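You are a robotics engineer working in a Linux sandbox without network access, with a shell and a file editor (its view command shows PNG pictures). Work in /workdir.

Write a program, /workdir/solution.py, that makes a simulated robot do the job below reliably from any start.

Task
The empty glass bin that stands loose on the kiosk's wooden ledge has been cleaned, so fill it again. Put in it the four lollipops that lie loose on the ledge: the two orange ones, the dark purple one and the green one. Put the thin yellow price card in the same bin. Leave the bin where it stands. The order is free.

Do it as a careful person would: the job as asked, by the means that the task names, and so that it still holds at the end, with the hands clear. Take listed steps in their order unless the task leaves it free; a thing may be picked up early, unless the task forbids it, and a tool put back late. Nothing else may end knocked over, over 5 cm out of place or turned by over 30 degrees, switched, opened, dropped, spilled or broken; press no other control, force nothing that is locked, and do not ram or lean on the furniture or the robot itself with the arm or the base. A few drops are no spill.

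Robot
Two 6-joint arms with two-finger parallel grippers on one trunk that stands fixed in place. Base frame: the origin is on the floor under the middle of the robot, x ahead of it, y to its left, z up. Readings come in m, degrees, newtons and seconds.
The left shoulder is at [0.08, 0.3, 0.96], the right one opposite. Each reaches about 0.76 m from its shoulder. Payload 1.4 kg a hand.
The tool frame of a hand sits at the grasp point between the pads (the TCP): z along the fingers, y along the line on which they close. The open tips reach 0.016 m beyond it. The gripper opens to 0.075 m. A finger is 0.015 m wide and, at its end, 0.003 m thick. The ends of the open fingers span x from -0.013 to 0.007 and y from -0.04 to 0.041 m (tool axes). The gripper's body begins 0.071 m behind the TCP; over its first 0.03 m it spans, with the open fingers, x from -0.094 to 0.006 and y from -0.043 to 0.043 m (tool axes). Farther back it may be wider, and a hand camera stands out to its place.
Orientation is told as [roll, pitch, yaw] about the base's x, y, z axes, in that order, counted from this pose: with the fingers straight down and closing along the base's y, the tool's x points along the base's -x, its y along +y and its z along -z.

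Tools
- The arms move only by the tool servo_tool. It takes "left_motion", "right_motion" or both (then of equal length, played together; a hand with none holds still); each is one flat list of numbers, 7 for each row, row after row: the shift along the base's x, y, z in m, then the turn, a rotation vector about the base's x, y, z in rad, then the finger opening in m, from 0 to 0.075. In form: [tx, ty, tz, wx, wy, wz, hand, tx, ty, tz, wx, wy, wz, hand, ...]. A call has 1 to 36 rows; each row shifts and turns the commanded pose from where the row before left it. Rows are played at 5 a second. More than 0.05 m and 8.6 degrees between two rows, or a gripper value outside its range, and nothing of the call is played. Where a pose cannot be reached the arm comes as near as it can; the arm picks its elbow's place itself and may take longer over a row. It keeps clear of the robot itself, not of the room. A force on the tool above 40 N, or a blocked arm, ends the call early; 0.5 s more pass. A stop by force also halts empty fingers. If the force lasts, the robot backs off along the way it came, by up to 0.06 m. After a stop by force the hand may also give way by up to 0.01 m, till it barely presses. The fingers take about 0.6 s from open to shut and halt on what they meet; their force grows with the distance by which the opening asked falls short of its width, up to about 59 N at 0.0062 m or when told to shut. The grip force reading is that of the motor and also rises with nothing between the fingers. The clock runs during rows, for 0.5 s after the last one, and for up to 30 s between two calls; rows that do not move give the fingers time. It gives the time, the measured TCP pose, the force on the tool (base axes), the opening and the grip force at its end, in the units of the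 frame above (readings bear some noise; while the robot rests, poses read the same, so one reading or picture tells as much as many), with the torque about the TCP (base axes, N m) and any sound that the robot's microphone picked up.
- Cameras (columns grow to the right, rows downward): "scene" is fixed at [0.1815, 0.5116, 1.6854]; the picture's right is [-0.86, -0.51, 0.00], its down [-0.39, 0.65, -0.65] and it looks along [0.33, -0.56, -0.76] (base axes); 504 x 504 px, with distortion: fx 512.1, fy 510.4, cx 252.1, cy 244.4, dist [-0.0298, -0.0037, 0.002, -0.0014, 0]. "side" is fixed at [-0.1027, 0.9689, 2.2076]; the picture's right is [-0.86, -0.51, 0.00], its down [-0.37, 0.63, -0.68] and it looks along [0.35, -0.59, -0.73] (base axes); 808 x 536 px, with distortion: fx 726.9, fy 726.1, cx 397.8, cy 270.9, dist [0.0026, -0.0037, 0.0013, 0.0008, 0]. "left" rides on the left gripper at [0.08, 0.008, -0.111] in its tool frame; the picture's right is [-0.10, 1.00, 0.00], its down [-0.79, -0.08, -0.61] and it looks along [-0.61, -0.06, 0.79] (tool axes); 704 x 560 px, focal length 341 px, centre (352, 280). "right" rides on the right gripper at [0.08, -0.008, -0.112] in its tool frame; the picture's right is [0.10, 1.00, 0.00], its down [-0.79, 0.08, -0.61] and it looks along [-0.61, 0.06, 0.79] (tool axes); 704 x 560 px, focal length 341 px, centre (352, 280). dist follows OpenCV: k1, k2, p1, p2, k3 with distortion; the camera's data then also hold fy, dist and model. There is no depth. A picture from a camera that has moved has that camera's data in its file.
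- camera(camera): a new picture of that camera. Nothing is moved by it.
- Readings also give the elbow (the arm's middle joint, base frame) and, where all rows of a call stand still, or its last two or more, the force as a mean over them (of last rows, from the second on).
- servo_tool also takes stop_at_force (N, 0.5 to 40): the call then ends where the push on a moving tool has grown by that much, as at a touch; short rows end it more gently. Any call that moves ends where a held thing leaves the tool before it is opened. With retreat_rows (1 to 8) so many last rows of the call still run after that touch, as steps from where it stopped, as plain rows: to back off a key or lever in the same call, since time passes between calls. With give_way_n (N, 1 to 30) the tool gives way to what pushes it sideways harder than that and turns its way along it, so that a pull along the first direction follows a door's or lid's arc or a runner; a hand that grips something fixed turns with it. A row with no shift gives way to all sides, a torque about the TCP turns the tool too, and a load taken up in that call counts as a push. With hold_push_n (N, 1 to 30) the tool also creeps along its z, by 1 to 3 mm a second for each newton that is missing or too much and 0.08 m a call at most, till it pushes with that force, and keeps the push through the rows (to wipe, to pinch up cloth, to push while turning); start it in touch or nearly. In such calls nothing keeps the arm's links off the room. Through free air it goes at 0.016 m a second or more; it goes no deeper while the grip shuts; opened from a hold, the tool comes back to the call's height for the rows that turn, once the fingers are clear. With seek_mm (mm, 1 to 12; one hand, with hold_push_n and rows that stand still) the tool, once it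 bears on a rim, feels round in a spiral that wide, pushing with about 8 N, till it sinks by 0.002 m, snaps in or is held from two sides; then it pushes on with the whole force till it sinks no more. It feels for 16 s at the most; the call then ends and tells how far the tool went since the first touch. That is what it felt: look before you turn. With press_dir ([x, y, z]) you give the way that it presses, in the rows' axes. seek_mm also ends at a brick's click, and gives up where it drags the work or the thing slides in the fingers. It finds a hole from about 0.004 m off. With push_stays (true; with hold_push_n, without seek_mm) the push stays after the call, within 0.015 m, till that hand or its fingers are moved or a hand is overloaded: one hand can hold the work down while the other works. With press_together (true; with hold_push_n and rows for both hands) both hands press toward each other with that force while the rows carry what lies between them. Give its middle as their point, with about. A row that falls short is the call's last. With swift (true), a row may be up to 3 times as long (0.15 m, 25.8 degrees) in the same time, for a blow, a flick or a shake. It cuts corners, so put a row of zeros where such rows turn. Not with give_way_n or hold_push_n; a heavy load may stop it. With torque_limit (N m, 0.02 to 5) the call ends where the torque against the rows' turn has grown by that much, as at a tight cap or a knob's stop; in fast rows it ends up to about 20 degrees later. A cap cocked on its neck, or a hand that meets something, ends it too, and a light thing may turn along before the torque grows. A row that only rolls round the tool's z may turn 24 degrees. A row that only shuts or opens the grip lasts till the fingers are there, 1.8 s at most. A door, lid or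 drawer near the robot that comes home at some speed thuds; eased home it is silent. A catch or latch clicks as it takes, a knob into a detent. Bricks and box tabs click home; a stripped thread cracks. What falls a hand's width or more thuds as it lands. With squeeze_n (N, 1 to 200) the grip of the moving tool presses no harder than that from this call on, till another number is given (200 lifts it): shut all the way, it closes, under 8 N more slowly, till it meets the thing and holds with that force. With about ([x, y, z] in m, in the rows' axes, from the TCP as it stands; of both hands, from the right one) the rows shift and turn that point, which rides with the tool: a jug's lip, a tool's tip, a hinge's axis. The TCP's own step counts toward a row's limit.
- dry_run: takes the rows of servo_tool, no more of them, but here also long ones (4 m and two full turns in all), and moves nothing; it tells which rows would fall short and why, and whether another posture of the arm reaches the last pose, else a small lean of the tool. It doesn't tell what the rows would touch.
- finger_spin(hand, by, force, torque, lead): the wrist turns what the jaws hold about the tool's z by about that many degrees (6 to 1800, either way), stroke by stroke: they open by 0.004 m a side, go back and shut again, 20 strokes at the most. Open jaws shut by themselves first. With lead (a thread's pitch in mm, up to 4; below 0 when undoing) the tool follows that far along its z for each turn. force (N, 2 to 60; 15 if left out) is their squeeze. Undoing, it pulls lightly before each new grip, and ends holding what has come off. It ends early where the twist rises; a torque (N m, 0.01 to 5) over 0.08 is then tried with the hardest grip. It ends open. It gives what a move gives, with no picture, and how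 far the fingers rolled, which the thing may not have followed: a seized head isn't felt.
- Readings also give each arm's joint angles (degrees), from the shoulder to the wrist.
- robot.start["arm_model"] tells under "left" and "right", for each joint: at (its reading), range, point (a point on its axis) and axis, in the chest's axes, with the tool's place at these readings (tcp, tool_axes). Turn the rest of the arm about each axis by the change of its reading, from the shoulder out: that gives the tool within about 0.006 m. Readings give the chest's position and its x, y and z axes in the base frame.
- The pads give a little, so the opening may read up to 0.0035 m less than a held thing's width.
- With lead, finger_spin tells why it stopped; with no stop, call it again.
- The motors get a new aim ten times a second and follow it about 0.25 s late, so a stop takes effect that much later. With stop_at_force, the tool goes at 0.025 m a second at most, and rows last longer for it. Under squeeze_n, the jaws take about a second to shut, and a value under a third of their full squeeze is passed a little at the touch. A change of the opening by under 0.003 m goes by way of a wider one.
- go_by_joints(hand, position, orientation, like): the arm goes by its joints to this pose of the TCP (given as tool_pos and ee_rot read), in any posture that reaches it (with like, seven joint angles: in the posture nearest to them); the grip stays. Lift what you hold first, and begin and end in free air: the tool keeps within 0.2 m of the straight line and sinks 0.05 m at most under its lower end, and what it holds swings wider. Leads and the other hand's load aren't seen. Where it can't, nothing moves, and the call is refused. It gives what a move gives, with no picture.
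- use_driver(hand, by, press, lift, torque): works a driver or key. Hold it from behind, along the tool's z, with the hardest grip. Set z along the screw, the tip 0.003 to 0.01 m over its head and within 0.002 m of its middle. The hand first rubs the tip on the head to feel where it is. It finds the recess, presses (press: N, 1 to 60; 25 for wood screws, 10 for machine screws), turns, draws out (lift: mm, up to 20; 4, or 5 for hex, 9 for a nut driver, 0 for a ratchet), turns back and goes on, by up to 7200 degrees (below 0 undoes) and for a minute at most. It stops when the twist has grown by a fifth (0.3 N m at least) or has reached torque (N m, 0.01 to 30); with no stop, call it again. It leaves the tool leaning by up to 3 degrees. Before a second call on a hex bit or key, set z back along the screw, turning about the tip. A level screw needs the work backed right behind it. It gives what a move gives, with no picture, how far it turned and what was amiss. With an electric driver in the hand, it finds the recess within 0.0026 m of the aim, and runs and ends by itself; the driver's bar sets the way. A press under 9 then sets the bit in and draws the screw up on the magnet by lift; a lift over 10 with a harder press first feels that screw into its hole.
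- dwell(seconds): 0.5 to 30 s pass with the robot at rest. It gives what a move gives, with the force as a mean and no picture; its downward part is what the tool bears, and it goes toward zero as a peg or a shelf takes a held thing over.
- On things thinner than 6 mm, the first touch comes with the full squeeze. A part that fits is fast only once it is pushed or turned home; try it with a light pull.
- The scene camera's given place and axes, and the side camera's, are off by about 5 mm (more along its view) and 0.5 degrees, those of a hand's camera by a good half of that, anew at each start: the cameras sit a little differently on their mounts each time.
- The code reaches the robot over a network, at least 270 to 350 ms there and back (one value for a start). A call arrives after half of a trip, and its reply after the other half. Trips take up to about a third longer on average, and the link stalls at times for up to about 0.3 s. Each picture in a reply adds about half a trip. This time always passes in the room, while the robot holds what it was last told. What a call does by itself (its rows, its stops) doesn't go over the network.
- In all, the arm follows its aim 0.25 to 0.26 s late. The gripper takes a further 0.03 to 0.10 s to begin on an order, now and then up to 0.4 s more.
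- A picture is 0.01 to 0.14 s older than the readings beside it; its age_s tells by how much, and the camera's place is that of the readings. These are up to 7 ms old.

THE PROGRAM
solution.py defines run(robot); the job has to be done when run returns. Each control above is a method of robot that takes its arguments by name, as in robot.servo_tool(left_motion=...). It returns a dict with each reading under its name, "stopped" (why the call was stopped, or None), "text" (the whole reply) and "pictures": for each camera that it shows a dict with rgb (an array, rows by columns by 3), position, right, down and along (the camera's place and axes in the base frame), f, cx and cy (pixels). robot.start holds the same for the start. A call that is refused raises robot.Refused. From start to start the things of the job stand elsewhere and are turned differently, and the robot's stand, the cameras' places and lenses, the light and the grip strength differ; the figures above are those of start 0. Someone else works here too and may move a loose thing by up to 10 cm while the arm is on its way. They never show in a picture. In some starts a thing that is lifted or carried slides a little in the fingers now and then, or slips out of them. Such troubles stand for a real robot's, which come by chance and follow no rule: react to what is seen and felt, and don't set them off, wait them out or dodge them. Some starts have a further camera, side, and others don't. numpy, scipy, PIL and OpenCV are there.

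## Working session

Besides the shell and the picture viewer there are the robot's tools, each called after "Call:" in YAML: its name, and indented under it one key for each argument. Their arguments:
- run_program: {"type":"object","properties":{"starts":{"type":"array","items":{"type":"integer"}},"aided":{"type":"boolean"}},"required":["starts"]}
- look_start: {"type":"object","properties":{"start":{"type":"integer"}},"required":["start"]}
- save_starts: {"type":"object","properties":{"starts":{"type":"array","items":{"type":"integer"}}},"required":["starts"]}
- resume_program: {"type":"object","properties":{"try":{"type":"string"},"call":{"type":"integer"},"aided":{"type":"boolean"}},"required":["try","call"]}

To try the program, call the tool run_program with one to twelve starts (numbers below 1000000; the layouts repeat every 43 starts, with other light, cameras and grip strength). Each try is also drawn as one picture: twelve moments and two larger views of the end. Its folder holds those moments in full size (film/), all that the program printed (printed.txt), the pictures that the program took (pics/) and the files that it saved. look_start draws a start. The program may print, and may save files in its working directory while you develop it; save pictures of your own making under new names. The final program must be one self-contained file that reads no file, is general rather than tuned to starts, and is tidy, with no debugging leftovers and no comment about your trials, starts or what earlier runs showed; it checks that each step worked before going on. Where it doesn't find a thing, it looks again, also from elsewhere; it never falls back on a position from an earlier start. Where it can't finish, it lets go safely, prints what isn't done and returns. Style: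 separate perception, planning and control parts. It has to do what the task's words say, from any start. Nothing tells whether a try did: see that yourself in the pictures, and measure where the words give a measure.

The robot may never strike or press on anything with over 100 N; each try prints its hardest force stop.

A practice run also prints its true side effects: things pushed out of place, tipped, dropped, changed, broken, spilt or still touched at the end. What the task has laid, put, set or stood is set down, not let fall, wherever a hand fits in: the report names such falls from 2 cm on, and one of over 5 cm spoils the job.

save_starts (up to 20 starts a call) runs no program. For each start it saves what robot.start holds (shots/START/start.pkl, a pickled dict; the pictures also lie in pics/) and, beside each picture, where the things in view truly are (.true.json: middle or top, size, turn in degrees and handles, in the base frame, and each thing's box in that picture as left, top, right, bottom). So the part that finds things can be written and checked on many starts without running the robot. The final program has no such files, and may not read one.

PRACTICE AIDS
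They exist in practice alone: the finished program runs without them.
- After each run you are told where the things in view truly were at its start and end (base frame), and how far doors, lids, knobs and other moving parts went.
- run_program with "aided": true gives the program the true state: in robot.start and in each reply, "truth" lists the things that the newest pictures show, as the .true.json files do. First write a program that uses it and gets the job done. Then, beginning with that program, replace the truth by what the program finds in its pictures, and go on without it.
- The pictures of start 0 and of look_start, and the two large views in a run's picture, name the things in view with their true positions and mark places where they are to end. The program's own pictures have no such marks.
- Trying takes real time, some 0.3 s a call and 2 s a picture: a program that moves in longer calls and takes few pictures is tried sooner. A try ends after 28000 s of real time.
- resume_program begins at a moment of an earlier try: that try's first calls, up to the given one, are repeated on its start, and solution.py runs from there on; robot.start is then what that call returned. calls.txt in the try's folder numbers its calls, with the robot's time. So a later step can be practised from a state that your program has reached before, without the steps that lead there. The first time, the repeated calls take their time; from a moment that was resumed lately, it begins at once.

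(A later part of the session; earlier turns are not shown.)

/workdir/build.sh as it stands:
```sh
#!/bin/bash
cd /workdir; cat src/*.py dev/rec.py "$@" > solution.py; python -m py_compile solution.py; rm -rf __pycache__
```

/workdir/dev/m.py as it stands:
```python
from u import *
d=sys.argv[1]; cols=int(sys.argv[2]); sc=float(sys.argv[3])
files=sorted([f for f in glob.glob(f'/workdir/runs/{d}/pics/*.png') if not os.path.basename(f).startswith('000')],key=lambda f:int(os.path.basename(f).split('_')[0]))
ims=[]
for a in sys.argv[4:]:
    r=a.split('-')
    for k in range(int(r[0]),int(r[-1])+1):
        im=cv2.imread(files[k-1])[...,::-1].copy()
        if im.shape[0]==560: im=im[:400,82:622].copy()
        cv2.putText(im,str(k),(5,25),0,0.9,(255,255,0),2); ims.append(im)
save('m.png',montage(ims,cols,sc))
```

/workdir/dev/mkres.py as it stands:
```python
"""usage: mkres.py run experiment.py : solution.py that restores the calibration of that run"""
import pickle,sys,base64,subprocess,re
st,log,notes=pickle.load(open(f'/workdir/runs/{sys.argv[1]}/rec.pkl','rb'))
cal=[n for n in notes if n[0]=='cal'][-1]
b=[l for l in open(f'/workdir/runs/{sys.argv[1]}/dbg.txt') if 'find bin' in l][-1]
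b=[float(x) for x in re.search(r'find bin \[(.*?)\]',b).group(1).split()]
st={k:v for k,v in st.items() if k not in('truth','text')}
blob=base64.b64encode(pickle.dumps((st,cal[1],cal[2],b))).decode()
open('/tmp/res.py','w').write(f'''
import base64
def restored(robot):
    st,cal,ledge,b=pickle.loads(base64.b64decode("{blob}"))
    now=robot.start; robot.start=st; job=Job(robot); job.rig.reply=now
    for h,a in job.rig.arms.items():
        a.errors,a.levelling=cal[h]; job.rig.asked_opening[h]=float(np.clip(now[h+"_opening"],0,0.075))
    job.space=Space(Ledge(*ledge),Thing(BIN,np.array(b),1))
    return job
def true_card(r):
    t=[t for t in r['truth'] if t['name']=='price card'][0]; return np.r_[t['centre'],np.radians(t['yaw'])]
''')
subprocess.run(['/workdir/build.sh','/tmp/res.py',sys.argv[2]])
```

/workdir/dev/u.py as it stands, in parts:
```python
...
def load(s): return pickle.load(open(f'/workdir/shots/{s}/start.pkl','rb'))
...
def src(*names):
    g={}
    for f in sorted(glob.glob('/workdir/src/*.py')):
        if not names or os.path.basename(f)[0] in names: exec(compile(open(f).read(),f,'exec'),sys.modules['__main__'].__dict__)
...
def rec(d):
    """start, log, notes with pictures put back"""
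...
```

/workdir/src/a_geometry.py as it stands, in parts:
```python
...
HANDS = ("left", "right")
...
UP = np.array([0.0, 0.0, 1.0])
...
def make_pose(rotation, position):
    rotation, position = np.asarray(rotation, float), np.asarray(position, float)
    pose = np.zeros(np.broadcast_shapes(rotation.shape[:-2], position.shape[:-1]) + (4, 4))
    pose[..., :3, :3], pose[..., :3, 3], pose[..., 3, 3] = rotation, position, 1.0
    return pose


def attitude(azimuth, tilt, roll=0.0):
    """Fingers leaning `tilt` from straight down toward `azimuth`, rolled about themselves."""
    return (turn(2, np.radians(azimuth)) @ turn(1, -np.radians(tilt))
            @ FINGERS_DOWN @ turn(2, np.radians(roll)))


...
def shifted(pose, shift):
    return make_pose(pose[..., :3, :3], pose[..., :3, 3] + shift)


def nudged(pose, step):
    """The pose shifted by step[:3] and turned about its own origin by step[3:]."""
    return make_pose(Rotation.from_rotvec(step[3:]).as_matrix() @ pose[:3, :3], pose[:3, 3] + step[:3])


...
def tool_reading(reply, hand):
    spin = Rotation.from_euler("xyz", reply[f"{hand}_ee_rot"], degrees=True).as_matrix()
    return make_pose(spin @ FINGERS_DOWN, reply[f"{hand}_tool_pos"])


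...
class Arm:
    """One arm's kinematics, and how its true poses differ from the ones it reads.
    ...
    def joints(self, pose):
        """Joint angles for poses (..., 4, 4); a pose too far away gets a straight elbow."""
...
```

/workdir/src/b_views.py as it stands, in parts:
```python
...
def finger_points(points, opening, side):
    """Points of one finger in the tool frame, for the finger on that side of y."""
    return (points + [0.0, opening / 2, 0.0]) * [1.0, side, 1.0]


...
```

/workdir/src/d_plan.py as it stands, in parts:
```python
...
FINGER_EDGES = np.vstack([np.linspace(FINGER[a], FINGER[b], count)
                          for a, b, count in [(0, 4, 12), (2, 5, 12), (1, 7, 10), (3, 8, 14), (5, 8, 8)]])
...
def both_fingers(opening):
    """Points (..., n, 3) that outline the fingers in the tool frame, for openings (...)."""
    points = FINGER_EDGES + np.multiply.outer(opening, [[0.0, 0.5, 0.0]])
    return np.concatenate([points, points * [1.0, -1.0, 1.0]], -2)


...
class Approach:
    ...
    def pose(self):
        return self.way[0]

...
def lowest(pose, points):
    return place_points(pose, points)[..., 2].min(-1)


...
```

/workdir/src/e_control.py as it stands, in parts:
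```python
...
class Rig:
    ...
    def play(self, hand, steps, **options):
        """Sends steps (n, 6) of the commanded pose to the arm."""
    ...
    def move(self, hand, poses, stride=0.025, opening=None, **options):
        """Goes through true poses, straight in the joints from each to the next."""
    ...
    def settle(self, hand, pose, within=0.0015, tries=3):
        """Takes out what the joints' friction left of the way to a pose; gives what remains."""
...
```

Call:
resume_program:
  try: "008_start5"
  call: 154
  aided: true

```text
start 5: the program ran to its end; ended at 462 s after 72 calls; force stops 0; side effects: lollipop was let fall 2 cm into its place; picture: runs/009_start5/film.png
truly, at the start (base frame, m): price card middle [0.545, -0.185, 0.931], turned -90.0 degrees; $ 250 glass bin top [0.588, 0.003, 0.934], turned -5.0 degrees; lollipop middle [0.565, 0.148, 0.939], turned -30.0 degrees; lollipop middle [0.584, 0.191, 0.939], turned -15.0 degrees; lollipop middle [0.611, -0.191, 0.939], turned -79.0 degrees; dotted lollipop middle [0.659, 0.209, 0.938], turned -17.0 degrees; taped note middle [0.497, -0.425, 0.878]; key fob middle [0.567, 0.291, 0.936], turned -125.0 degrees; chocolate wafer middle [0.557, -0.287, 0.957], turned -4.0 degrees; delivery note middle [0.602, 0.319, 0.93]; blue wafer carton middle [0.59, -0.289, 0.964], turned -94.0 degrees; brass door key middle [0.608, 0.308, 0.932], turned to -0.0 degrees (shut -35.0, open 100.0); delivery note middle [0.608, 0.326, 0.931]; steel door key middle [0.61, 0.317, 0.934], turned to 0.0 degrees (shut -35.0, open 100.0); mobile phone middle [0.6, 0.378, 0.935], turned -91.0 degrees; sealed wafer carton middle [0.582, -0.399, 0.958], turned -94.0 degrees
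truly, at the end (base frame, m): price card middle [0.591, -0.174, 0.931], turned -90.0 degrees; $ 250 glass bin top [0.59, 0.016, 0.934], turned -7.0 degrees; lollipop middle [0.636, 0.019, 0.943], turned -90.0 degrees; lollipop middle [0.621, -0.015, 0.943], turned -88.0 degrees; lollipop middle [0.624, 0.057, 0.971], turned 28.0 degrees; dotted lollipop middle [0.586, -0.02, 0.943], turned -59.0 degrees; chocolate wafer middle [0.557, -0.287, 0.957], turned -4.0 degrees; blue wafer carton middle [0.59, -0.289, 0.964], turned -94.0 degrees; glass bin middle [0.59, 0.016, 0.962], turned -7.0 degrees; alfajor pack middle [0.728, -0.184, 0.875], turned -90.0 degrees; alfajor pack middle [0.728, -0.106, 0.875], turned -90.0 degrees; yellow alfajor tray middle [0.75, -0.144, 0.895], turned -180.0 degrees; alfajor pack middle [0.772, -0.184, 0.875], turned -90.0 degrees; alfajor pack middle [0.772, -0.106, 0.875], turned -90.0 degrees; chocolate slab middle [0.612, -0.356, 1.072], turned 180.0 degrees; sealed wafer carton middle [0.582, -0.399, 0.958], turned -94.0 degrees
truly, parts that move: brass door key turns from -35 (shut) to 100 (open) degrees: -0 at the start, -0 to -0 on the way, -0 at the end; steel door key turns from -35 (shut) to 100 (open) degrees: 0 at the start, 0 to 0 on the way, 0 at the end
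(0, 28, 0) 0.0 0.004 0.006 dz 1.1 tool [-1. 28.  4.] card [0. 0. 0. 0.] [-0.2, -0.1, -0.3]
(0, 28, 0) 0.0 0.008 0.006 dz 1.0 tool [-1. 27. -0.] card [0. 2. 0. 0.] [8.0, 3.5, 5.5]
(0, 28, 0) 0.0 0.03 0.006 dz -0.5 tool [ 5. 17. -0.] card [ 7. 10.  0.  0.] [4.6, 1.9, 8.9]
(0, 28, 0) 0.0 0.014 0.002 dz 0.1 tool [  7. -19.   0.] card [  7. -15.   0.   0.] [4.6, 1.3, 7.4]
(0, 28, 0) 0.0 0.014 0.03 dz 0.2 tool [ 3. 24. -1.] card [ 3.  8.  0. -1.] [4.4, 1.4, 6.4]
(0, 28, 0) 0.03 0.012 0.006 dz 0.5 tool [ 2. 25. -0.] card [2. 8. 0. 0.] [6.3, 1.4, 5.2]
(0, 15, 0) 0.0 0.012 0.006 dz -0.6 tool [  3. -14.   0.] card [  3. -10.   0.   1.] [-2.9, -0.5, 4.8]
(0, 45, 0) 0.0 0.012 0.006 dz 0.7 tool [-0. 29. -1.] card [0. 1. 0. 0.] [3.9, 0.5, 2.9]
(0, 15, -45) 0.0 0.012 0.006 dz -1.2 tool [-1.  4. -1.] card [1. 0. 0. 0.] [0.1, 0.1, 8.8]
(0, 10, -90) 0.0 0.012 0.006 dz -1.6 tool [-1. 10. -3.] card [ 1.  4.  0. -1.] [-3.7, -0.2, 4.8]
(0, 30, -90) 0.0 0.012 0.006 dz -0.5 tool [-2. 17. -0.] card [0. 1. 0. 0.] [6.5, 4.2, 3.8]
```

```bash
cd /workdir/dev; python m.py 008_start28 4 0.7 50-65
```

```text
(no output)
```

View /workdir/v/m.png

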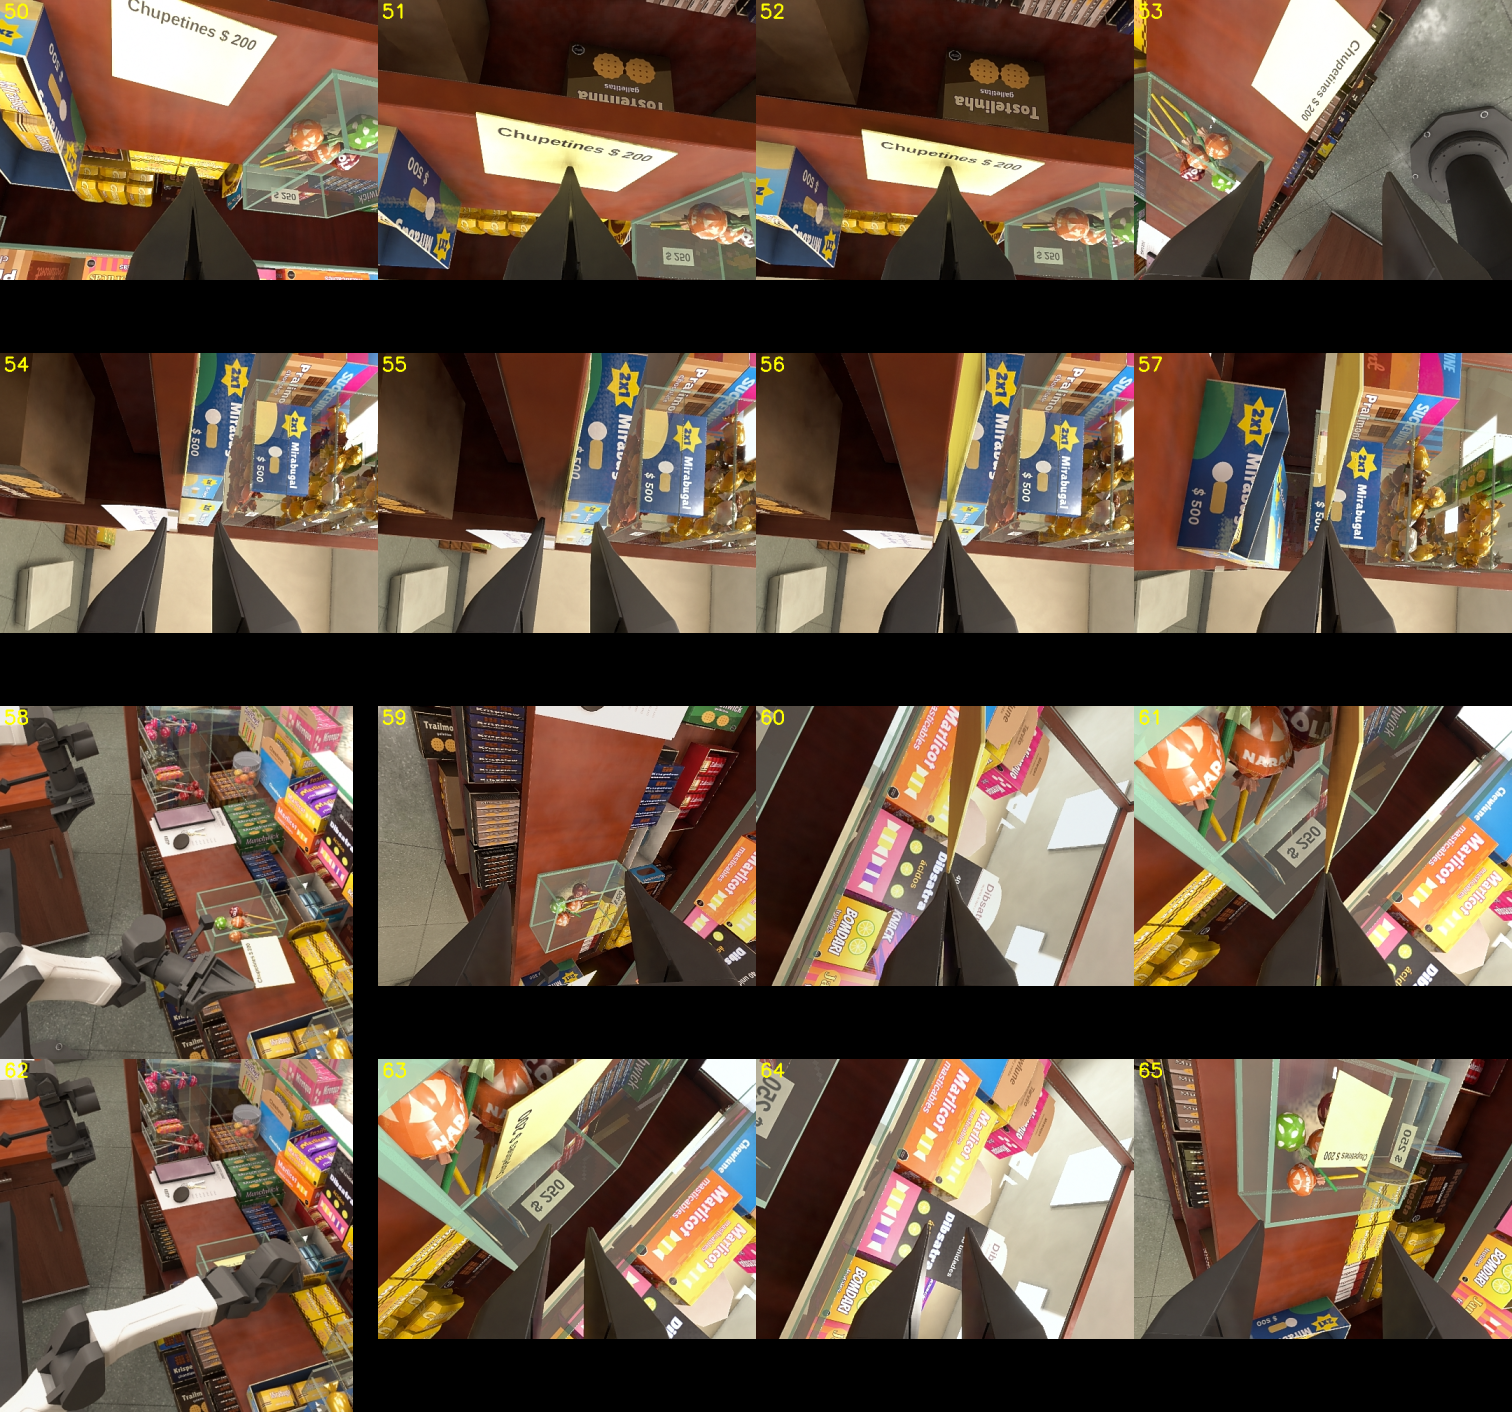

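```bash
cd /workdir; cat > dev/x1.py <<'E'
def main(robot):
    job=restored(robot); rig=job.rig; h='right'
    def trial(att_,opening,depth,stride,off,stroke,tip=0,n=1,**kw):
        c=true_card(rig.reply); ax=attitude(*att_); P=make_pose(ax,c[:3]+[-0.006+off,0.01,0]-ax@[0.0,tip*opening/2,0.016])
        P=shifted(P,(0.931-lowest(P,both_fingers(opening) if not tip else finger_points(FINGER_EDGES,opening,tip)))*UP)
        rig.move(h,shifted(P,0.025*UP),opening=opening); rig.move(h,shifted(P,0.008*UP),stride=0.006); rig.settle(h,shifted(P,0.006*UP),within=0.002,tries=2)
        if kw: rig.play(h,np.zeros((8,6)),**kw)
        else: rig.move(h,shifted(P,-depth*UP),stride=0.006)
        print(att_,opening,depth,stride,off,kw.get('hold_push_n'),'dz',((rig.pose(h)-P)[2,3]*1e3).round(1),end=' ')
        for k in range(n):
            p0=rig.pose(h); c0=true_card(rig.reply)
            rig.move(h,shifted(p0,[stroke,0,0]),stride=stride,**kw); p1=rig.pose(h); c1=true_card(rig.reply)
            print('| tool',((p1-p0)[:3,3]*1e3).round(0),'card',((c1-c0)*[1e3,1e3,1e3,57]).round(0)[[0,1,3]],rig.reply['right_contact_force'][2],end=' ')
        rig.move(h,shifted(p1,0.03*UP),stride=0.01); print('->',true_card(rig.reply)[0])
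    robot.camera(camera='scene')
    hp=lambda f: dict(hold_push_n=f,press_dir=[0,0,-1])
    trial((0,28,0),0.0,0.015,0.002,-0.01,0.015,n=3)
    trial((0,28,0),0.0,0.015,0.002,0.02,-0.015,n=3)
    trial((0,28,0),0.0,0.0,0.002,-0.01,0.015,n=2,**hp(3))
    trial((0,28,0),0.0,0.0,0.002,0.02,-0.015,n=2,**hp(3))
    trial((0,28,0),0.0,0.0,0.002,-0.01,0.015,n=2,**hp(10))
    trial((0,28,0),0.0,0.0,0.002,0.02,-0.015,n=2,**hp(10))
    trial((0,28,0),0.0,0.015,0.002,-0.01,0.03)
    trial((0,28,0),0.04,0.012,0.003,0.05,-0.015,n=3)
E
python dev/mkres.py 008_start5 /workdir/dev/x1.py
```

```text
(no output)
```

Call:
resume_program:
  try: "008_start5"
  call: 154
  aided: true

```text
start 5: the program ran to its end; ended at 457 s after 61 calls; force stops 0; side effects: price card is still touched; lollipop was let fall 2 cm into its place; picture: runs/010_start5/film.png
truly, at the start (base frame, m): price card middle [0.545, -0.185, 0.931], turned -90.0 degrees; $ 250 glass bin top [0.588, 0.003, 0.934], turned -5.0 degrees; lollipop middle [0.565, 0.148, 0.939], turned -30.0 degrees; lollipop middle [0.584, 0.191, 0.939], turned -15.0 degrees; lollipop middle [0.611, -0.191, 0.939], turned -79.0 degrees; dotted lollipop middle [0.659, 0.209, 0.938], turned -17.0 degrees; taped note middle [0.497, -0.425, 0.878]; key fob middle [0.567, 0.291, 0.936], turned -125.0 degrees; chocolate wafer middle [0.557, -0.287, 0.957], turned -4.0 degrees; delivery note middle [0.602, 0.319, 0.93]; blue wafer carton middle [0.59, -0.289, 0.964], turned -94.0 degrees; brass door key middle [0.608, 0.308, 0.932], turned to -0.0 degrees (shut -35.0, open 100.0); delivery note middle [0.608, 0.326, 0.931]; steel door key middle [0.61, 0.317, 0.934], turned to 0.0 degrees (shut -35.0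, open 100.0); mobile phone middle [0.6, 0.378, 0.935], turned -91.0 degrees; sealed wafer carton middle [0.582, -0.399, 0.958], turned -94.0 degrees
truly, at the end (base frame, m): price card middle [0.618, -0.195, 0.931], turned -91.0 degrees; $ 250 glass bin top [0.588, 0.003, 0.934], turned -5.0 degrees; lollipop middle [0.634, 0.007, 0.943], turned -89.0 degrees; lollipop middle [0.62, -0.027, 0.943], turned -87.0 degrees; lollipop middle [0.621, 0.045, 0.971], turned 29.0 degrees; dotted lollipop middle [0.586, -0.033, 0.943], turned -58.0 degrees; blue wafer carton middle [0.59, -0.289, 0.964], turned -94.0 degrees; chocolate wafer middle [0.624, -0.291, 0.957], turned -4.0 degrees; chocolate wafer middle [0.557, -0.287, 0.957], turned -4.0 degrees; alfajor pack middle [0.728, -0.184, 0.875], turned -90.0 degrees; alfajor pack middle [0.728, -0.106, 0.875], turned -90.0 degrees; yellow alfajor tray middle [0.75, -0.144, 0.895], turned -180.0 degrees; alfajor pack middle [0.772, -0.184, 0.875], turned -90.0 degrees; glass bin middle [0.588, 0.003, 0.962], turned -5.0 degrees; chocolate slab middle [0.612, -0.356, 1.072], turned 180.0 degrees; sealed wafer carton middle [0.582, -0.399, 0.958], turned -94.0 degrees
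truly, parts that move: brass door key turns from -35 (shut) to 100 (open) degrees: -0 at the start, -0 to -0 on the way, -0 at the end; steel door key turns from -35 (shut) to 100 (open) degrees: 0 at the start, 0 to 0 on the way, 0 at the end
(0, 28, 0) 0.0 0.015 0.002 -0.01 None dz 0.4 | tool [12.  2. -0.] card [9. 2. 0.] 0.6 | tool [16. -0.  0.] card [10. -1.  0.] -1.2 | tool [15.  0.  0.] card [10.  1.  0.] -0.1 -> 0.577
(0, 28, 0) 0.0 0.015 0.002 0.02 None dz 0.6 | tool [-4.  1.  0.] card [-2. -1.  0.] 3.9 | tool [-15.  -1.   0.] card [-9. -1.  0.] 2.9 | tool [-15.   0.  -0.] card [-10.   0.   0.] 3.0 -> 0.555
(0, 28, 0) 0.0 0.0 0.002 -0.01 3 dz 0.8 | tool [14.  2. -1.] card [12.  3.  0.] 3.9 | tool [19.  2. -1.] card [18.  2.  0.] 4.1 -> 0.587
(0, 28, 0) 0.0 0.0 0.002 0.02 3 dz 0.4 | tool [-2.  2.  0.] card [0. 0. 0.] 4.1 | tool [-8. -1. -1.] card [-7.  0.  0.] 4.8 -> 0.576
(0, 28, 0) 0.0 0.0 0.002 -0.01 10 dz 0.2 | tool [17.  3. -2.] card [18.  4.  0.] 8.3 | tool [22.  3. -1.] card [23.  3.  0.] 10.1 -> 0.62
(0, 28, 0) 0.0 0.0 0.002 0.02 10 dz -2.0 | tool [-0.  0. -0.] card [1. 0. 0.] 10.3 | tool [-1.  1. -0.] card [ 0. -1.  0.] 10.1 -> 0.615
(0, 28, 0) 0.0 0.015 0.002 -0.01 None dz 0.5 | tool [11. -1. -1.] card [8. 1. 0.] 3.2 -> 0.619
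(0, 28, 0) 0.04 0.012 0.003 0.05 None dz -2.6 | tool [0. 1. 0.] card [1. 0. 0.] 12.2 | tool [-1.  2. -0.] card [1. 0. 0.] 11.7 | tool [-2.  1. -1.] card [0. 0. 0.] 9.8 -> 0.618
```

```bash
cd /workdir/dev; cat > k1.py <<'E'
from u import *
src()
np.set_printoptions(linewidth=220,suppress=True,precision=2)
def series(d,h,C0=None):
    st,log,notes=pickle.load(open(f'/workdir/runs/{d}/rec.pkl','rb')); arm=Arm(st,h)
    C=tool_reading(st,h) if C0 is None else C0; out=[]
    for i,(n,kw,r) in enumerate(log):
        if n=='servo_tool' and f'{h}_motion' in kw:
            rows=np.reshape(kw[f'{h}_motion'],(-1,7)); P=[C]
            for row in rows: C=nudged(C,row[:6]); P.append(C)
            out.append((i+1,arm.joints(np.array(P)),arm.joints(tool_reading(r,h)),C,tool_reading(r,h)))
    return arm,out
if __name__=='__main__':
    arm,out=series(sys.argv[1],sys.argv[2])
    for i,Q,q,C,M in out[int(sys.argv[3]):int(sys.argv[4])]:
        print(i,len(Q)-1,'dq',np.degrees(Q[-1]-Q[0]),'last',np.degrees(Q[-1]-Q[-2]),'lag',np.degrees(Q[-1]-q),((C-M)[:3,3]*1e3).round(0))
E
python k1.py 008_start28 left 17 62
```

```text
63 11 dq [-16.76   2.11  21.86 -79.47   6.18  -2.96] last [-1.79  0.22  2.34 -8.48  0.65 -0.31] lag [-0.4   0.27  0.5  -0.69  0.12 -0.18] [-1. -4. -4.]
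64 2 dq [-0.38  0.77  0.26 -1.06 -0.07 -0.48] last [-0.19  0.39  0.13 -0.53 -0.04 -0.24] lag [-0.17  0.55  0.4  -0.69  0.04 -0.56] [ 0. -2. -5.]
66 10 dq [ -1.    20.57  -7.87 -12.57  -1.18  -0.95] last [-0.11  2.14 -1.21 -0.94 -0.09 -0.05] lag [-0.16  0.83 -0.67 -0.37 -0.19 -0.17] [ 3. -2. -2.]
67 1 dq [-0.03  0.11 -0.67  0.1  -0.26  0.38] last [-0.03  0.11 -0.67  0.1  -0.26  0.38] lag [-0.24  0.63 -0.43 -0.4  -0.6  -0.12] [ 2. -2. -1.]
69 6 dq [0. 0. 0. 0. 0. 0.] last [0. 0. 0. 0. 0. 0.] lag [-0.24  0.64 -0.49 -0.24 -0.43  0.02] [ 2. -2. -2.]
70 9 dq [  1.14 -20.38   7.86  12.69   0.83   0.74] last [ 0.15 -2.18  0.51  1.68  0.13  0.07] lag [ 0.12 -0.66  0.19  0.5   0.16  0.23] [-2.  2.  2.]
71 9 dq [-19.64  39.32 -60.28  24.7  -22.84 -15.23] last [-2.32  4.58 -7.01  2.88 -2.7  -1.8 ] lag [-0.04  0.78 -0.96  0.33 -0.24 -0.3 ] [ 2. -1. -2.]
72 2 dq [-0.02  1.7  -2.06  0.49 -0.28 -0.45] last [-0.01  0.85 -1.03  0.25 -0.14 -0.23] lag [-0.04  0.94 -1.27  0.61  0.03 -0.44] [ 1. -2. -3.]
74 5 dq [  1.18  12.47 -13.37   0.84   1.28   0.49] last [ 0.23  2.96 -3.68  0.68  0.19  0.12] lag [ 0.2   0.9  -0.71 -0.8   0.31  0.11] [ 4. -1. -3.]
75 1 dq [ 0.24 -0.54  1.65 -1.99  0.29  0.55] last [ 0.24 -0.54  1.65 -1.99  0.29  0.55] lag [ 0.19  0.63 -0.53 -0.43  0.25  0.14] [ 3. -0. -2.]
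76 1 dq [-0.01 -0.29  0.22  0.36 -0.07  0.03] last [-0.01 -0.29  0.22  0.36 -0.07  0.03] lag [ 0.15  0.08 -0.16 -0.55  0.25  0.19] [ 2. -0.  2.]
77 1 dq [-0.04 -0.53  0.34 -0.11  0.01  0.06] last [-0.04 -0.53  0.34 -0.11  0.01  0.06] lag [ 0.14 -0.26  0.34 -0.68  0.26  0.17] [1. 0. 2.]
78 4 dq [0. 0. 0. 0. 0. 0.] last [0. 0. 0. 0. 0. 0.] lag [ 0.11 -0.41  0.61 -0.89  0.22  0.2 ] [1. 0. 3.]
79 5 dq [ -1.21 -12.21  12.55  -0.23  -1.05  -0.6 ] last [-0.25 -2.13  1.81  0.35 -0.22 -0.13] lag [-0.15 -1.19  0.73  0.39 -0.15 -0.21] [-4.  1.  6.]
80 19 dq [  4.54  -4.29  -9.15  36.38  26.28 118.75] last [ 0.26 -0.34 -0.08  1.75  1.5   6.82] lag [ 0.19 -0.03 -1.67  1.4   0.39  0.06] [-1.  2.  8.]
82 30 dq [   3.62    2.61   -3.71   -1.21  -16.09 -199.64] last [ 0.14  0.09 -0.13 -0.04 -0.46 -6.63] lag [ 0.03  0.55 -0.46  0.22 -0.29 -0.56] [ 2.  0. -3.]
84 16 dq [ 28.41 -41.24  54.08  18.62   6.71  98.67] last [ 1.92 -2.74  3.55  1.32  0.49  6.65] lag [ 0.32 -0.45  0.34  0.43  0.49  0.34] [-4.  0.  1.]
85 12 dq [-16.17   8.38  14.4  -79.71  -1.16  -4.44] last [-1.59  0.82  1.44 -7.88 -0.13 -0.43] lag [-0.22  0.57  0.42 -0.79 -0.14 -0.46] [ 1. -2. -5.]
86 2 dq [-0.32  1.26 -0.04 -1.31 -0.7  -0.53] last [-0.16  0.63 -0.02 -0.65 -0.35 -0.27] lag [-0.45  0.65  0.19 -0.51 -0.76 -0.52] [ 1. -2. -5.]
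88 8 dq [ -0.11  13.96  -0.29 -13.54  -0.52  -0.01] last [ 0.01  1.89 -0.37 -1.53  0.01  0.01] lag [-0.23  0.59 -0.44 -0.23 -0.39 -0.43] [ 2. -2. -1.]
89 1 dq [ 0.18 -0.24 -0.26  0.08  0.34  0.08] last [ 0.18 -0.24 -0.26  0.08  0.34  0.08] lag [-0.12  0.36 -0.18 -0.28 -0.1  -0.37] [ 1. -1. -1.]
91 6 dq [0. 0. 0. 0. 0. 0.] last [0. 0. 0. 0. 0. 0.] lag [-0.21  0.36 -0.15 -0.3  -0.16 -0.05] [ 1. -2. -1.]
92 8 dq [ -0.08 -14.01   0.16  13.85   0.13   0.33] last [-0.01 -1.6  -0.29  1.89 -0.01 -0.01] lag [-0.19 -0.79 -0.51  0.1   0.03  0.31] [ 0. -2. 10.]
93 10 dq [-20.19  31.18 -51.9   24.63 -13.98 -11.77] last [-2.19  3.46 -5.25  2.21 -1.51 -1.27] lag [-0.21  0.41 -0.12 -0.27 -0.33 -0.2 ] [ 0. -2. -3.]
94 3 dq [-0.01  0.79  0.7  -0.22 -0.1  -0.8 ] last [-0.    0.26  0.23 -0.07 -0.03 -0.27] lag [-0.16  0.66 -0.07 -0.14 -0.35 -0.36] [ 0. -2. -6.]
96 5 dq [  1.31  14.36 -16.4    2.29   1.07   0.51] last [ 0.25  3.51 -4.67  1.12  0.21  0.13] lag [ 0.15  0.92 -0.93  0.3   0.56  0.17] [ 1. -1. -5.]
97 1 dq [ 0.3  -0.03 -0.2   0.09  0.9   0.52] last [ 0.3  -0.03 -0.2   0.09  0.9   0.52] lag [ 0.11  0.37  0.03 -0.47  0.36  0.28] [ 1. -0. -3.]
98 1 dq [-0.05 -0.56  0.99 -0.79 -0.19  0.11] last [-0.05 -0.56  0.99 -0.79 -0.19  0.11] lag [ 0.1   0.23 -1.16  0.61  0.23  0.42] [1. 0. 4.]
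99 2 dq [-0.   -0.08 -1.31  1.14 -0.14  0.13] last [-0.   -0.04 -0.65  0.57 -0.07  0.07] lag [ 0.11 -0.25 -0.12 -0.2   0.1   0.56] [1. 1. 4.]
100 4 dq [0. 0. 0. 0. 0. 0.] last [0. 0. 0. 0. 0. 0.] lag [ 0.04 -0.06 -0.55  0.11  0.04  0.18] [ 1. -0.  4.]
101 5 dq [ -1.31 -14.19  16.56  -2.39  -1.28  -0.87] last [-0.26 -2.43  2.41  0.06 -0.23 -0.14] lag [-0.35 -1.07  0.79 -0.16 -0.57 -0.42] [-4. -1.  6.]
102 19 dq [  4.75  -1.62 -13.68  38.68  25.77 117.84] last [ 0.26 -0.07 -0.56  2.02  1.42  6.77] lag [ 0.11 -0.26 -0.85  0.51  0.31  0.16] [-0.  0.  7.]
104 30 dq [   2.57    4.51   -7.38    1.42  -18.51 -201.88] last [ 0.12  0.05 -0.04 -0.09 -0.51 -6.7 ] lag [ 0.25  0.23 -0.01 -0.33  0.09 -0.21] [ 3.  1. -1.]
106 17 dq [ 29.45 -43.18  57.76  16.44   8.73 101.21] last [ 1.85 -2.71  3.65  1.03  0.54  6.37] lag [ 0.23 -0.11 -0.18  0.72  0.7   0.26] [-3. -1.  1.]
131 16 dq [-17.4   34.9  -26.54 -61.58 -12.    -7.62] last [-1.24  2.48 -1.86 -4.43 -0.86 -0.54] lag [-0.21  0.85 -0.78 -0.46 -0.21 -0.2 ] [ 4. -3. -1.]
132 1 dq [-0.22  0.96 -0.39 -1.21 -0.85 -0.28] last [-0.22  0.96 -0.39 -1.21 -0.85 -0.28] lag [-0.35  0.85 -0.42 -0.61 -0.48 -0.32] [ 3. -4. -4.]
134 7 dq [  0.03   4.29  10.97 -15.07  -0.12  -0.04] last [ 0.02  0.92  1.08 -1.99  0.02  0.01] lag [-0.16  0.95 -0.3   0.13 -0.13 -0.25] [ 0. -2. -8.]
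135 1 dq [ 0.18 -0.05  0.43  0.57  0.35  0.07] last [ 0.18 -0.05  0.43  0.57  0.35  0.07] lag [-0.08  0.91 -0.18  0.72  0.02 -0.29] [ -2.  -1. -11.]
136 1 dq [ 0.08 -0.04  0.12  0.6   0.15 -0.04] last [ 0.08 -0.04  0.12  0.6   0.15 -0.04] lag [-0.09  0.85 -0.43  0.26  0.07 -0.14] [ 0. -1. -7.]
137 1 dq [-0.01 -0.08 -0.21 -0.46  0.04  0.15] last [-0.01 -0.08 -0.21 -0.46  0.04  0.15] lag [-0.03  0.71 -0.56 -0.02  0.18  0.01] [ 2. -1. -3.]
139 6 dq [0. 0. 0. 0. 0. 0.] last [0. 0. 0. 0. 0. 0.] lag [-0.07  0.67 -0.48  0.15  0.16  0.01] [ 1. -2. -4.]
140 7 dq [ -0.15  -4.43 -10.74  14.83  -0.05   0.06] last [-0.03 -0.39 -1.96  2.36 -0.02 -0.01] lag [-0.12 -1.05 -0.65  0.17  0.13  0.05] [ 0. -2. 15.]
141 10 dq [-19.09   1.86  -7.37   4.76  -0.96  -9.27] last [-2.08  0.15 -0.21 -0.01 -0.11 -1.01] lag [-0.25  0.77 -0.57 -0.34 -0.24 -0.09] [ 1. -4. -3.]
142 4 dq [-0.08  1.44  0.63 -0.66 -0.08 -0.15] last [-0.02  0.36  0.16 -0.17 -0.02 -0.04] lag [-0.16  1.37 -0.96  0.47 -0.21 -0.26] [ 1. -3. -9.]
144 6 dq [  1.28  17.23 -21.46   5.11   1.06   0.47] last [ 0.2   3.74 -5.43  1.67  0.17  0.11] lag [ 0.07  1.17 -1.08  0.27  0.2   0.22] [ 2. -1. -6.]
```

```bash
cd /workdir/dev; cat > k2.py <<'E'
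exec(open('k1.py').read().split("if __name__")[0])
import matplotlib
E
cat > k2.py <<'E'
exec(open('k1.py').read().split("if __name__")[0])
for d in ['008_start%d'%s for s in (1,4,5,6,8,9,28,37)]:
  st,log,notes=pickle.load(open(f'/workdir/runs/{d}/rec.pkl','rb'))
  for h in HANDS:
    arm,out=series(d,h); U=[0,1,3,4,5,6]
    J=np.radians([log[o[0]-1][2][h+'_joint angles'] for o in out])[:,U]; q=np.array([o[2] for o in out])
    sg=np.sign([np.corrcoef(J[:,k],q[:,k])[0,1] for k in range(6)]); off=np.median(q-sg*J,0); qj=sg*J+off
    lag=np.degrees(np.array([o[1][-1] for o in out])-qj); last=np.degrees([o[1][-1]-o[1][-2] for o in out]); tot=np.degrees([o[1][-1]-o[1][0] for o in out])
    s=''
    for k in range(6):
        m=(np.abs(tot[:,k])>2)&(np.abs(last[:,k])>0.15); p=lag[m&(last[:,k]>0),k]; n=lag[m&(last[:,k]<0),k]
        s+=' | b%.2f c%+.2f s%.2f'%((np.median(p)-np.median(n))/2,(np.median(p)+np.median(n))/2,1.48*np.median(np.abs(np.r_[p-np.median(p),n-np.median(n)])))
    print(d[4:],h[0],s)
print(sg,np.degrees(off),np.degrees((q-qj).std(0)),log[3][2]['left_joint angles'],log[3][2]['left_tool_pos'],log[3][2]['left_ee_rot'])
print(np.array(st['arm_model']['right']['at'])[U],np.degrees(arm.joints(make_pose(np.array(st['arm_model']['right']['tool_axes']).T,np.array(st['arm_model']['right']['tcp'])+st['chest position']))))
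E
python k2.py
```

```text
start1 l  | b0.19 c-0.05 s0.15 | b0.54 c+0.19 s0.33 | b0.69 c-0.65 s0.73 | b0.27 c+0.09 s0.33 | b0.27 c+0.05 s0.17 | b0.29 c+0.11 s0.26
start1 r  | b0.20 c+0.02 s0.19 | b0.57 c-0.16 s0.43 | b0.39 c+0.16 s0.55 | b0.32 c-0.14 s0.40 | b0.27 c+0.08 s0.13 | b0.22 c+0.01 s0.11
start4 l  | b0.18 c+0.03 s0.13 | b0.68 c+0.13 s0.25 | b0.56 c-0.64 s0.62 | b0.40 c+0.30 s0.53 | b0.28 c-0.01 s0.11 | b0.21 c-0.04 s0.15
start4 r  | b0.19 c+0.03 s0.10 | b0.55 c+0.29 s0.33 | b0.50 c-0.42 s0.50 | b0.42 c+0.14 s0.48 | b0.27 c+0.04 s0.13 | b0.28 c+0.02 s0.18
start5 l  | b0.17 c+0.01 s0.10 | b0.63 c+0.15 s0.36 | b0.69 c-0.20 s0.63 | b0.18 c-0.13 s0.50 | b0.29 c-0.06 s0.17 | b0.30 c-0.06 s0.19
start5 r  | b0.18 c+0.03 s0.08 | b0.58 c-0.13 s0.29 | b0.26 c+0.09 s0.36 | b0.27 c+0.12 s0.38 | b0.38 c+0.06 s0.16 | b0.38 c-0.10 s0.19
start6 l  | b0.25 c+0.09 s0.15 | b0.65 c+0.01 s0.26 | b0.50 c+0.06 s0.29 | b0.30 c-0.23 s0.38 | b0.29 c+0.04 s0.14 | b0.40 c+0.15 s0.20
start6 r  | b0.16 c+0.02 s0.13 | b0.60 c+0.06 s0.22 | b0.51 c-0.07 s0.29 | b0.55 c+0.01 s0.40 | b0.36 c+0.04 s0.23 | b0.25 c+0.07 s0.16
start8 l  | b0.24 c+0.06 s0.11 | b0.63 c+0.07 s0.28 | b0.42 c-0.12 s0.38 | b0.26 c-0.17 s0.32 | b0.42 c+0.01 s0.16 | b0.22 c-0.06 s0.17
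start8 r  | b0.18 c-0.03 s0.10 | b0.64 c+0.08 s0.35 | b0.55 c-0.13 s0.43 | b0.38 c+0.04 s0.45 | b0.23 c+0.04 s0.09 | b0.37 c+0.01 s0.14
start9 l  | b0.18 c-0.11 s0.16 | b0.60 c+0.16 s0.34 | b0.50 c-0.22 s0.69 | b0.32 c+0.00 s0.42 | b0.28 c-0.06 s0.22 | b0.18 c-0.10 s0.15
start9 r  | b0.21 c+0.13 s0.16 | b0.60 c-0.02 s0.30 | b0.47 c-0.27 s0.67 | b0.29 c+0.23 s0.43 | b0.21 c+0.02 s0.14 | b0.41 c+0.00 s0.18
start28 l  | b0.19 c-0.02 s0.07 | b0.63 c+0.18 s0.26 | b0.54 c-0.34 s0.35 | b0.26 c+0.05 s0.23 | b0.27 c-0.00 s0.13 | b0.26 c+0.01 s0.14
start28 r  | b0.19 c+0.05 s0.08 | b0.64 c+0.02 s0.34 | b0.56 c-0.30 s0.46 | b0.27 c+0.05 s0.35 | b0.33 c+0.03 s0.12 | b0.34 c+0.04 s0.15
start37 l  | b0.18 c+0.03 s0.14 | b0.60 c+0.01 s0.33 | b0.55 c-0.22 s0.77 | b0.34 c-0.09 s0.34 | b0.37 c+0.07 s0.19 | b0.33 c+0.01 s0.13
start37 r  | b0.12 c+0.04 s0.16 | b0.71 c-0.08 s0.24 | b0.53 c+0.11 s0.43 | b0.33 c-0.19 s0.59 | b0.33 c+0.04 s0.17 | b0.29 c+0.03 s0.25Traceback (most recent call last):
  File "/workdir/dev/k2.py", line 14, in <module>
    print(sg,np.degrees(off),np.degrees((q-qj).std(0)),log[3][2]['left_joint angles'],log[3][2]['left_tool_pos'],log[3][2]['left_ee_rot'])
                                                       ~~~~~~~~~^^^^^^^^^^^^^^^^^^^^^
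KeyError: 'left_joint angles'
```

```bash
cd /workdir/dev; cat > k2.py <<'E'
exec(open('k1.py').read().split("if __name__")[0])
U=[0,1,3,4,5,6]
def data(d,h):
    st,log,notes=pickle.load(open(f'/workdir/runs/{d}/rec.pkl','rb')); arm=Arm(st,h); C=tool_reading(st,h); C0=C.copy(); P=[C]; ends=[]; J=[]; M=[]
    for i,(n,kw,r) in enumerate(log):
        if n=='servo_tool' and f'{h}_motion' in kw:
            for row in np.reshape(kw[f'{h}_motion'],(-1,7)): C=nudged(C,row[:6]); P.append(C)
            ends.append(len(P)-1); J.append(np.radians(r[h+'_joint angles'])[U]); M.append(tool_reading(r,h))
    J=np.array(J); M=np.array(M); q=arm.joints(M); sg=np.sign([np.corrcoef(J[:,k],q[:,k])[0,1] for k in range(6)]); off=np.median(q-sg*J,0)
    return arm,np.array(P),np.array(ends),sg*J+off,M,C0,sg,off
def sim(arm,P,x):
    Q=arm.joints(make_pose(P[:,:3,:3]@Rotation.from_rotvec(x[3:6]).as_matrix(),P[:,:3,3]+x[:3])); b=np.abs(x[6:12]); q=Q[0].copy(); out=[]
    for c in Q: q=np.clip(q,c-b,c+b); out.append(q)
    return Q,np.array(out)
if __name__=='__main__':
 for d in ['008_start%d'%s for s in (1,5,8,28)]:
  for h in HANDS:
    arm,P,ends,q,M,C0,sg,off=data(d,h)
    r=least_squares(lambda x:np.degrees(sim(arm,P,x)[1][ends]-q).ravel(),np.r_[np.zeros(6),np.radians([.2,.6,.5,.3,.3,.3])],loss='soft_l1',f_scale=0.2,x_scale=0.003)
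    Q,qs=sim(arm,P,r.x); e=(arm.pose(qs[ends])-M)[:,:3,3]*1e3; e0=(arm.pose(Q[ends])-M)[:,:3,3]*1e3
    print(d[4:],h[0],'C0',(C0[:3,3]+r.x[:3])*1e3,'b',np.degrees(r.x[6:]),'res',1.48*np.median(np.abs(r.fun.reshape(-1,6)),0),'cart',e.std(0),'raw',e0.std(0),'read',((arm.pose(q)-M)[:,:3,3]*1e3).std(0))
 print(sg,np.degrees(off))
E
python k2.py
```

```text
start1 l C0 [396.45 298.22 886.14] b [0.18 0.46 0.39 0.3  0.3  0.26] res [0.14 0.4  0.42 0.36 0.12 0.2 ] cart [1.41 1.27 2.59] raw [2.05 1.89 4.25] read [0.18 0.26 0.3 ]
start1 r C0 [ 398.26 -300.28  884.73] b [0.2  0.5  0.32 0.3  0.19 0.23] res [0.17 0.39 0.83 0.34 0.19 0.13] cart [1.93 1.19 2.7 ] raw [2.26 2.   4.54] read [0.2  0.27 0.33]
start5 l C0 [398.3  301.25 887.42] b [0.19 0.58 0.48 0.21 0.27 0.27] res [0.1  0.32 0.44 0.42 0.18 0.14] cart [1.07 0.98 2.8 ] raw [1.55 1.69 5.01] read [0.19 0.32 0.37]
start5 r C0 [ 398.34 -300.83  885.36] b [0.17 0.51 0.28 0.25 0.34 0.33] res [0.09 0.29 0.38 0.36 0.17 0.16] cart [1.57 0.9  2.67] raw [2.2  1.43 4.23] read [0.2  0.33 0.31]
start8 l C0 [398.65 298.91 885.63] b [0.22 0.51 0.31 0.18 0.34 0.23] res [0.13 0.28 0.41 0.37 0.16 0.19] cart [0.86 0.95 3.59] raw [1.54 1.71 5.72] read [0.18 0.3  0.4 ]
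start8 r C0 [ 396.28 -301.97  883.54] b [0.19 0.62 0.46 0.28 0.18 0.29] res [0.09 0.36 0.37 0.36 0.16 0.15] cart [1.39 0.73 2.83] raw [2.13 1.69 5.06] read [0.22 0.32 0.38]
start28 l C0 [396.51 300.38 886.13] b [0.21 0.59 0.25 0.27 0.27 0.29] res [0.12 0.25 0.46 0.38 0.17 0.15] cart [0.99 0.96 2.1 ] raw [1.94 1.42 5.01] read [0.19 0.29 0.34]
start28 r C0 [ 398.09 -300.43  885.  ] b [0.19 0.56 0.36 0.18 0.34 0.3 ] res [0.08 0.41 0.29 0.31 0.2  0.13] cart [1.06 0.7  2.94] raw [1.7  1.68 4.63] read [0.2  0.31 0.41]
[1. 1. 1. 1. 1. 1.] [  0.02   0.01 -13.78   0.03 -89.99  -0.01]
```

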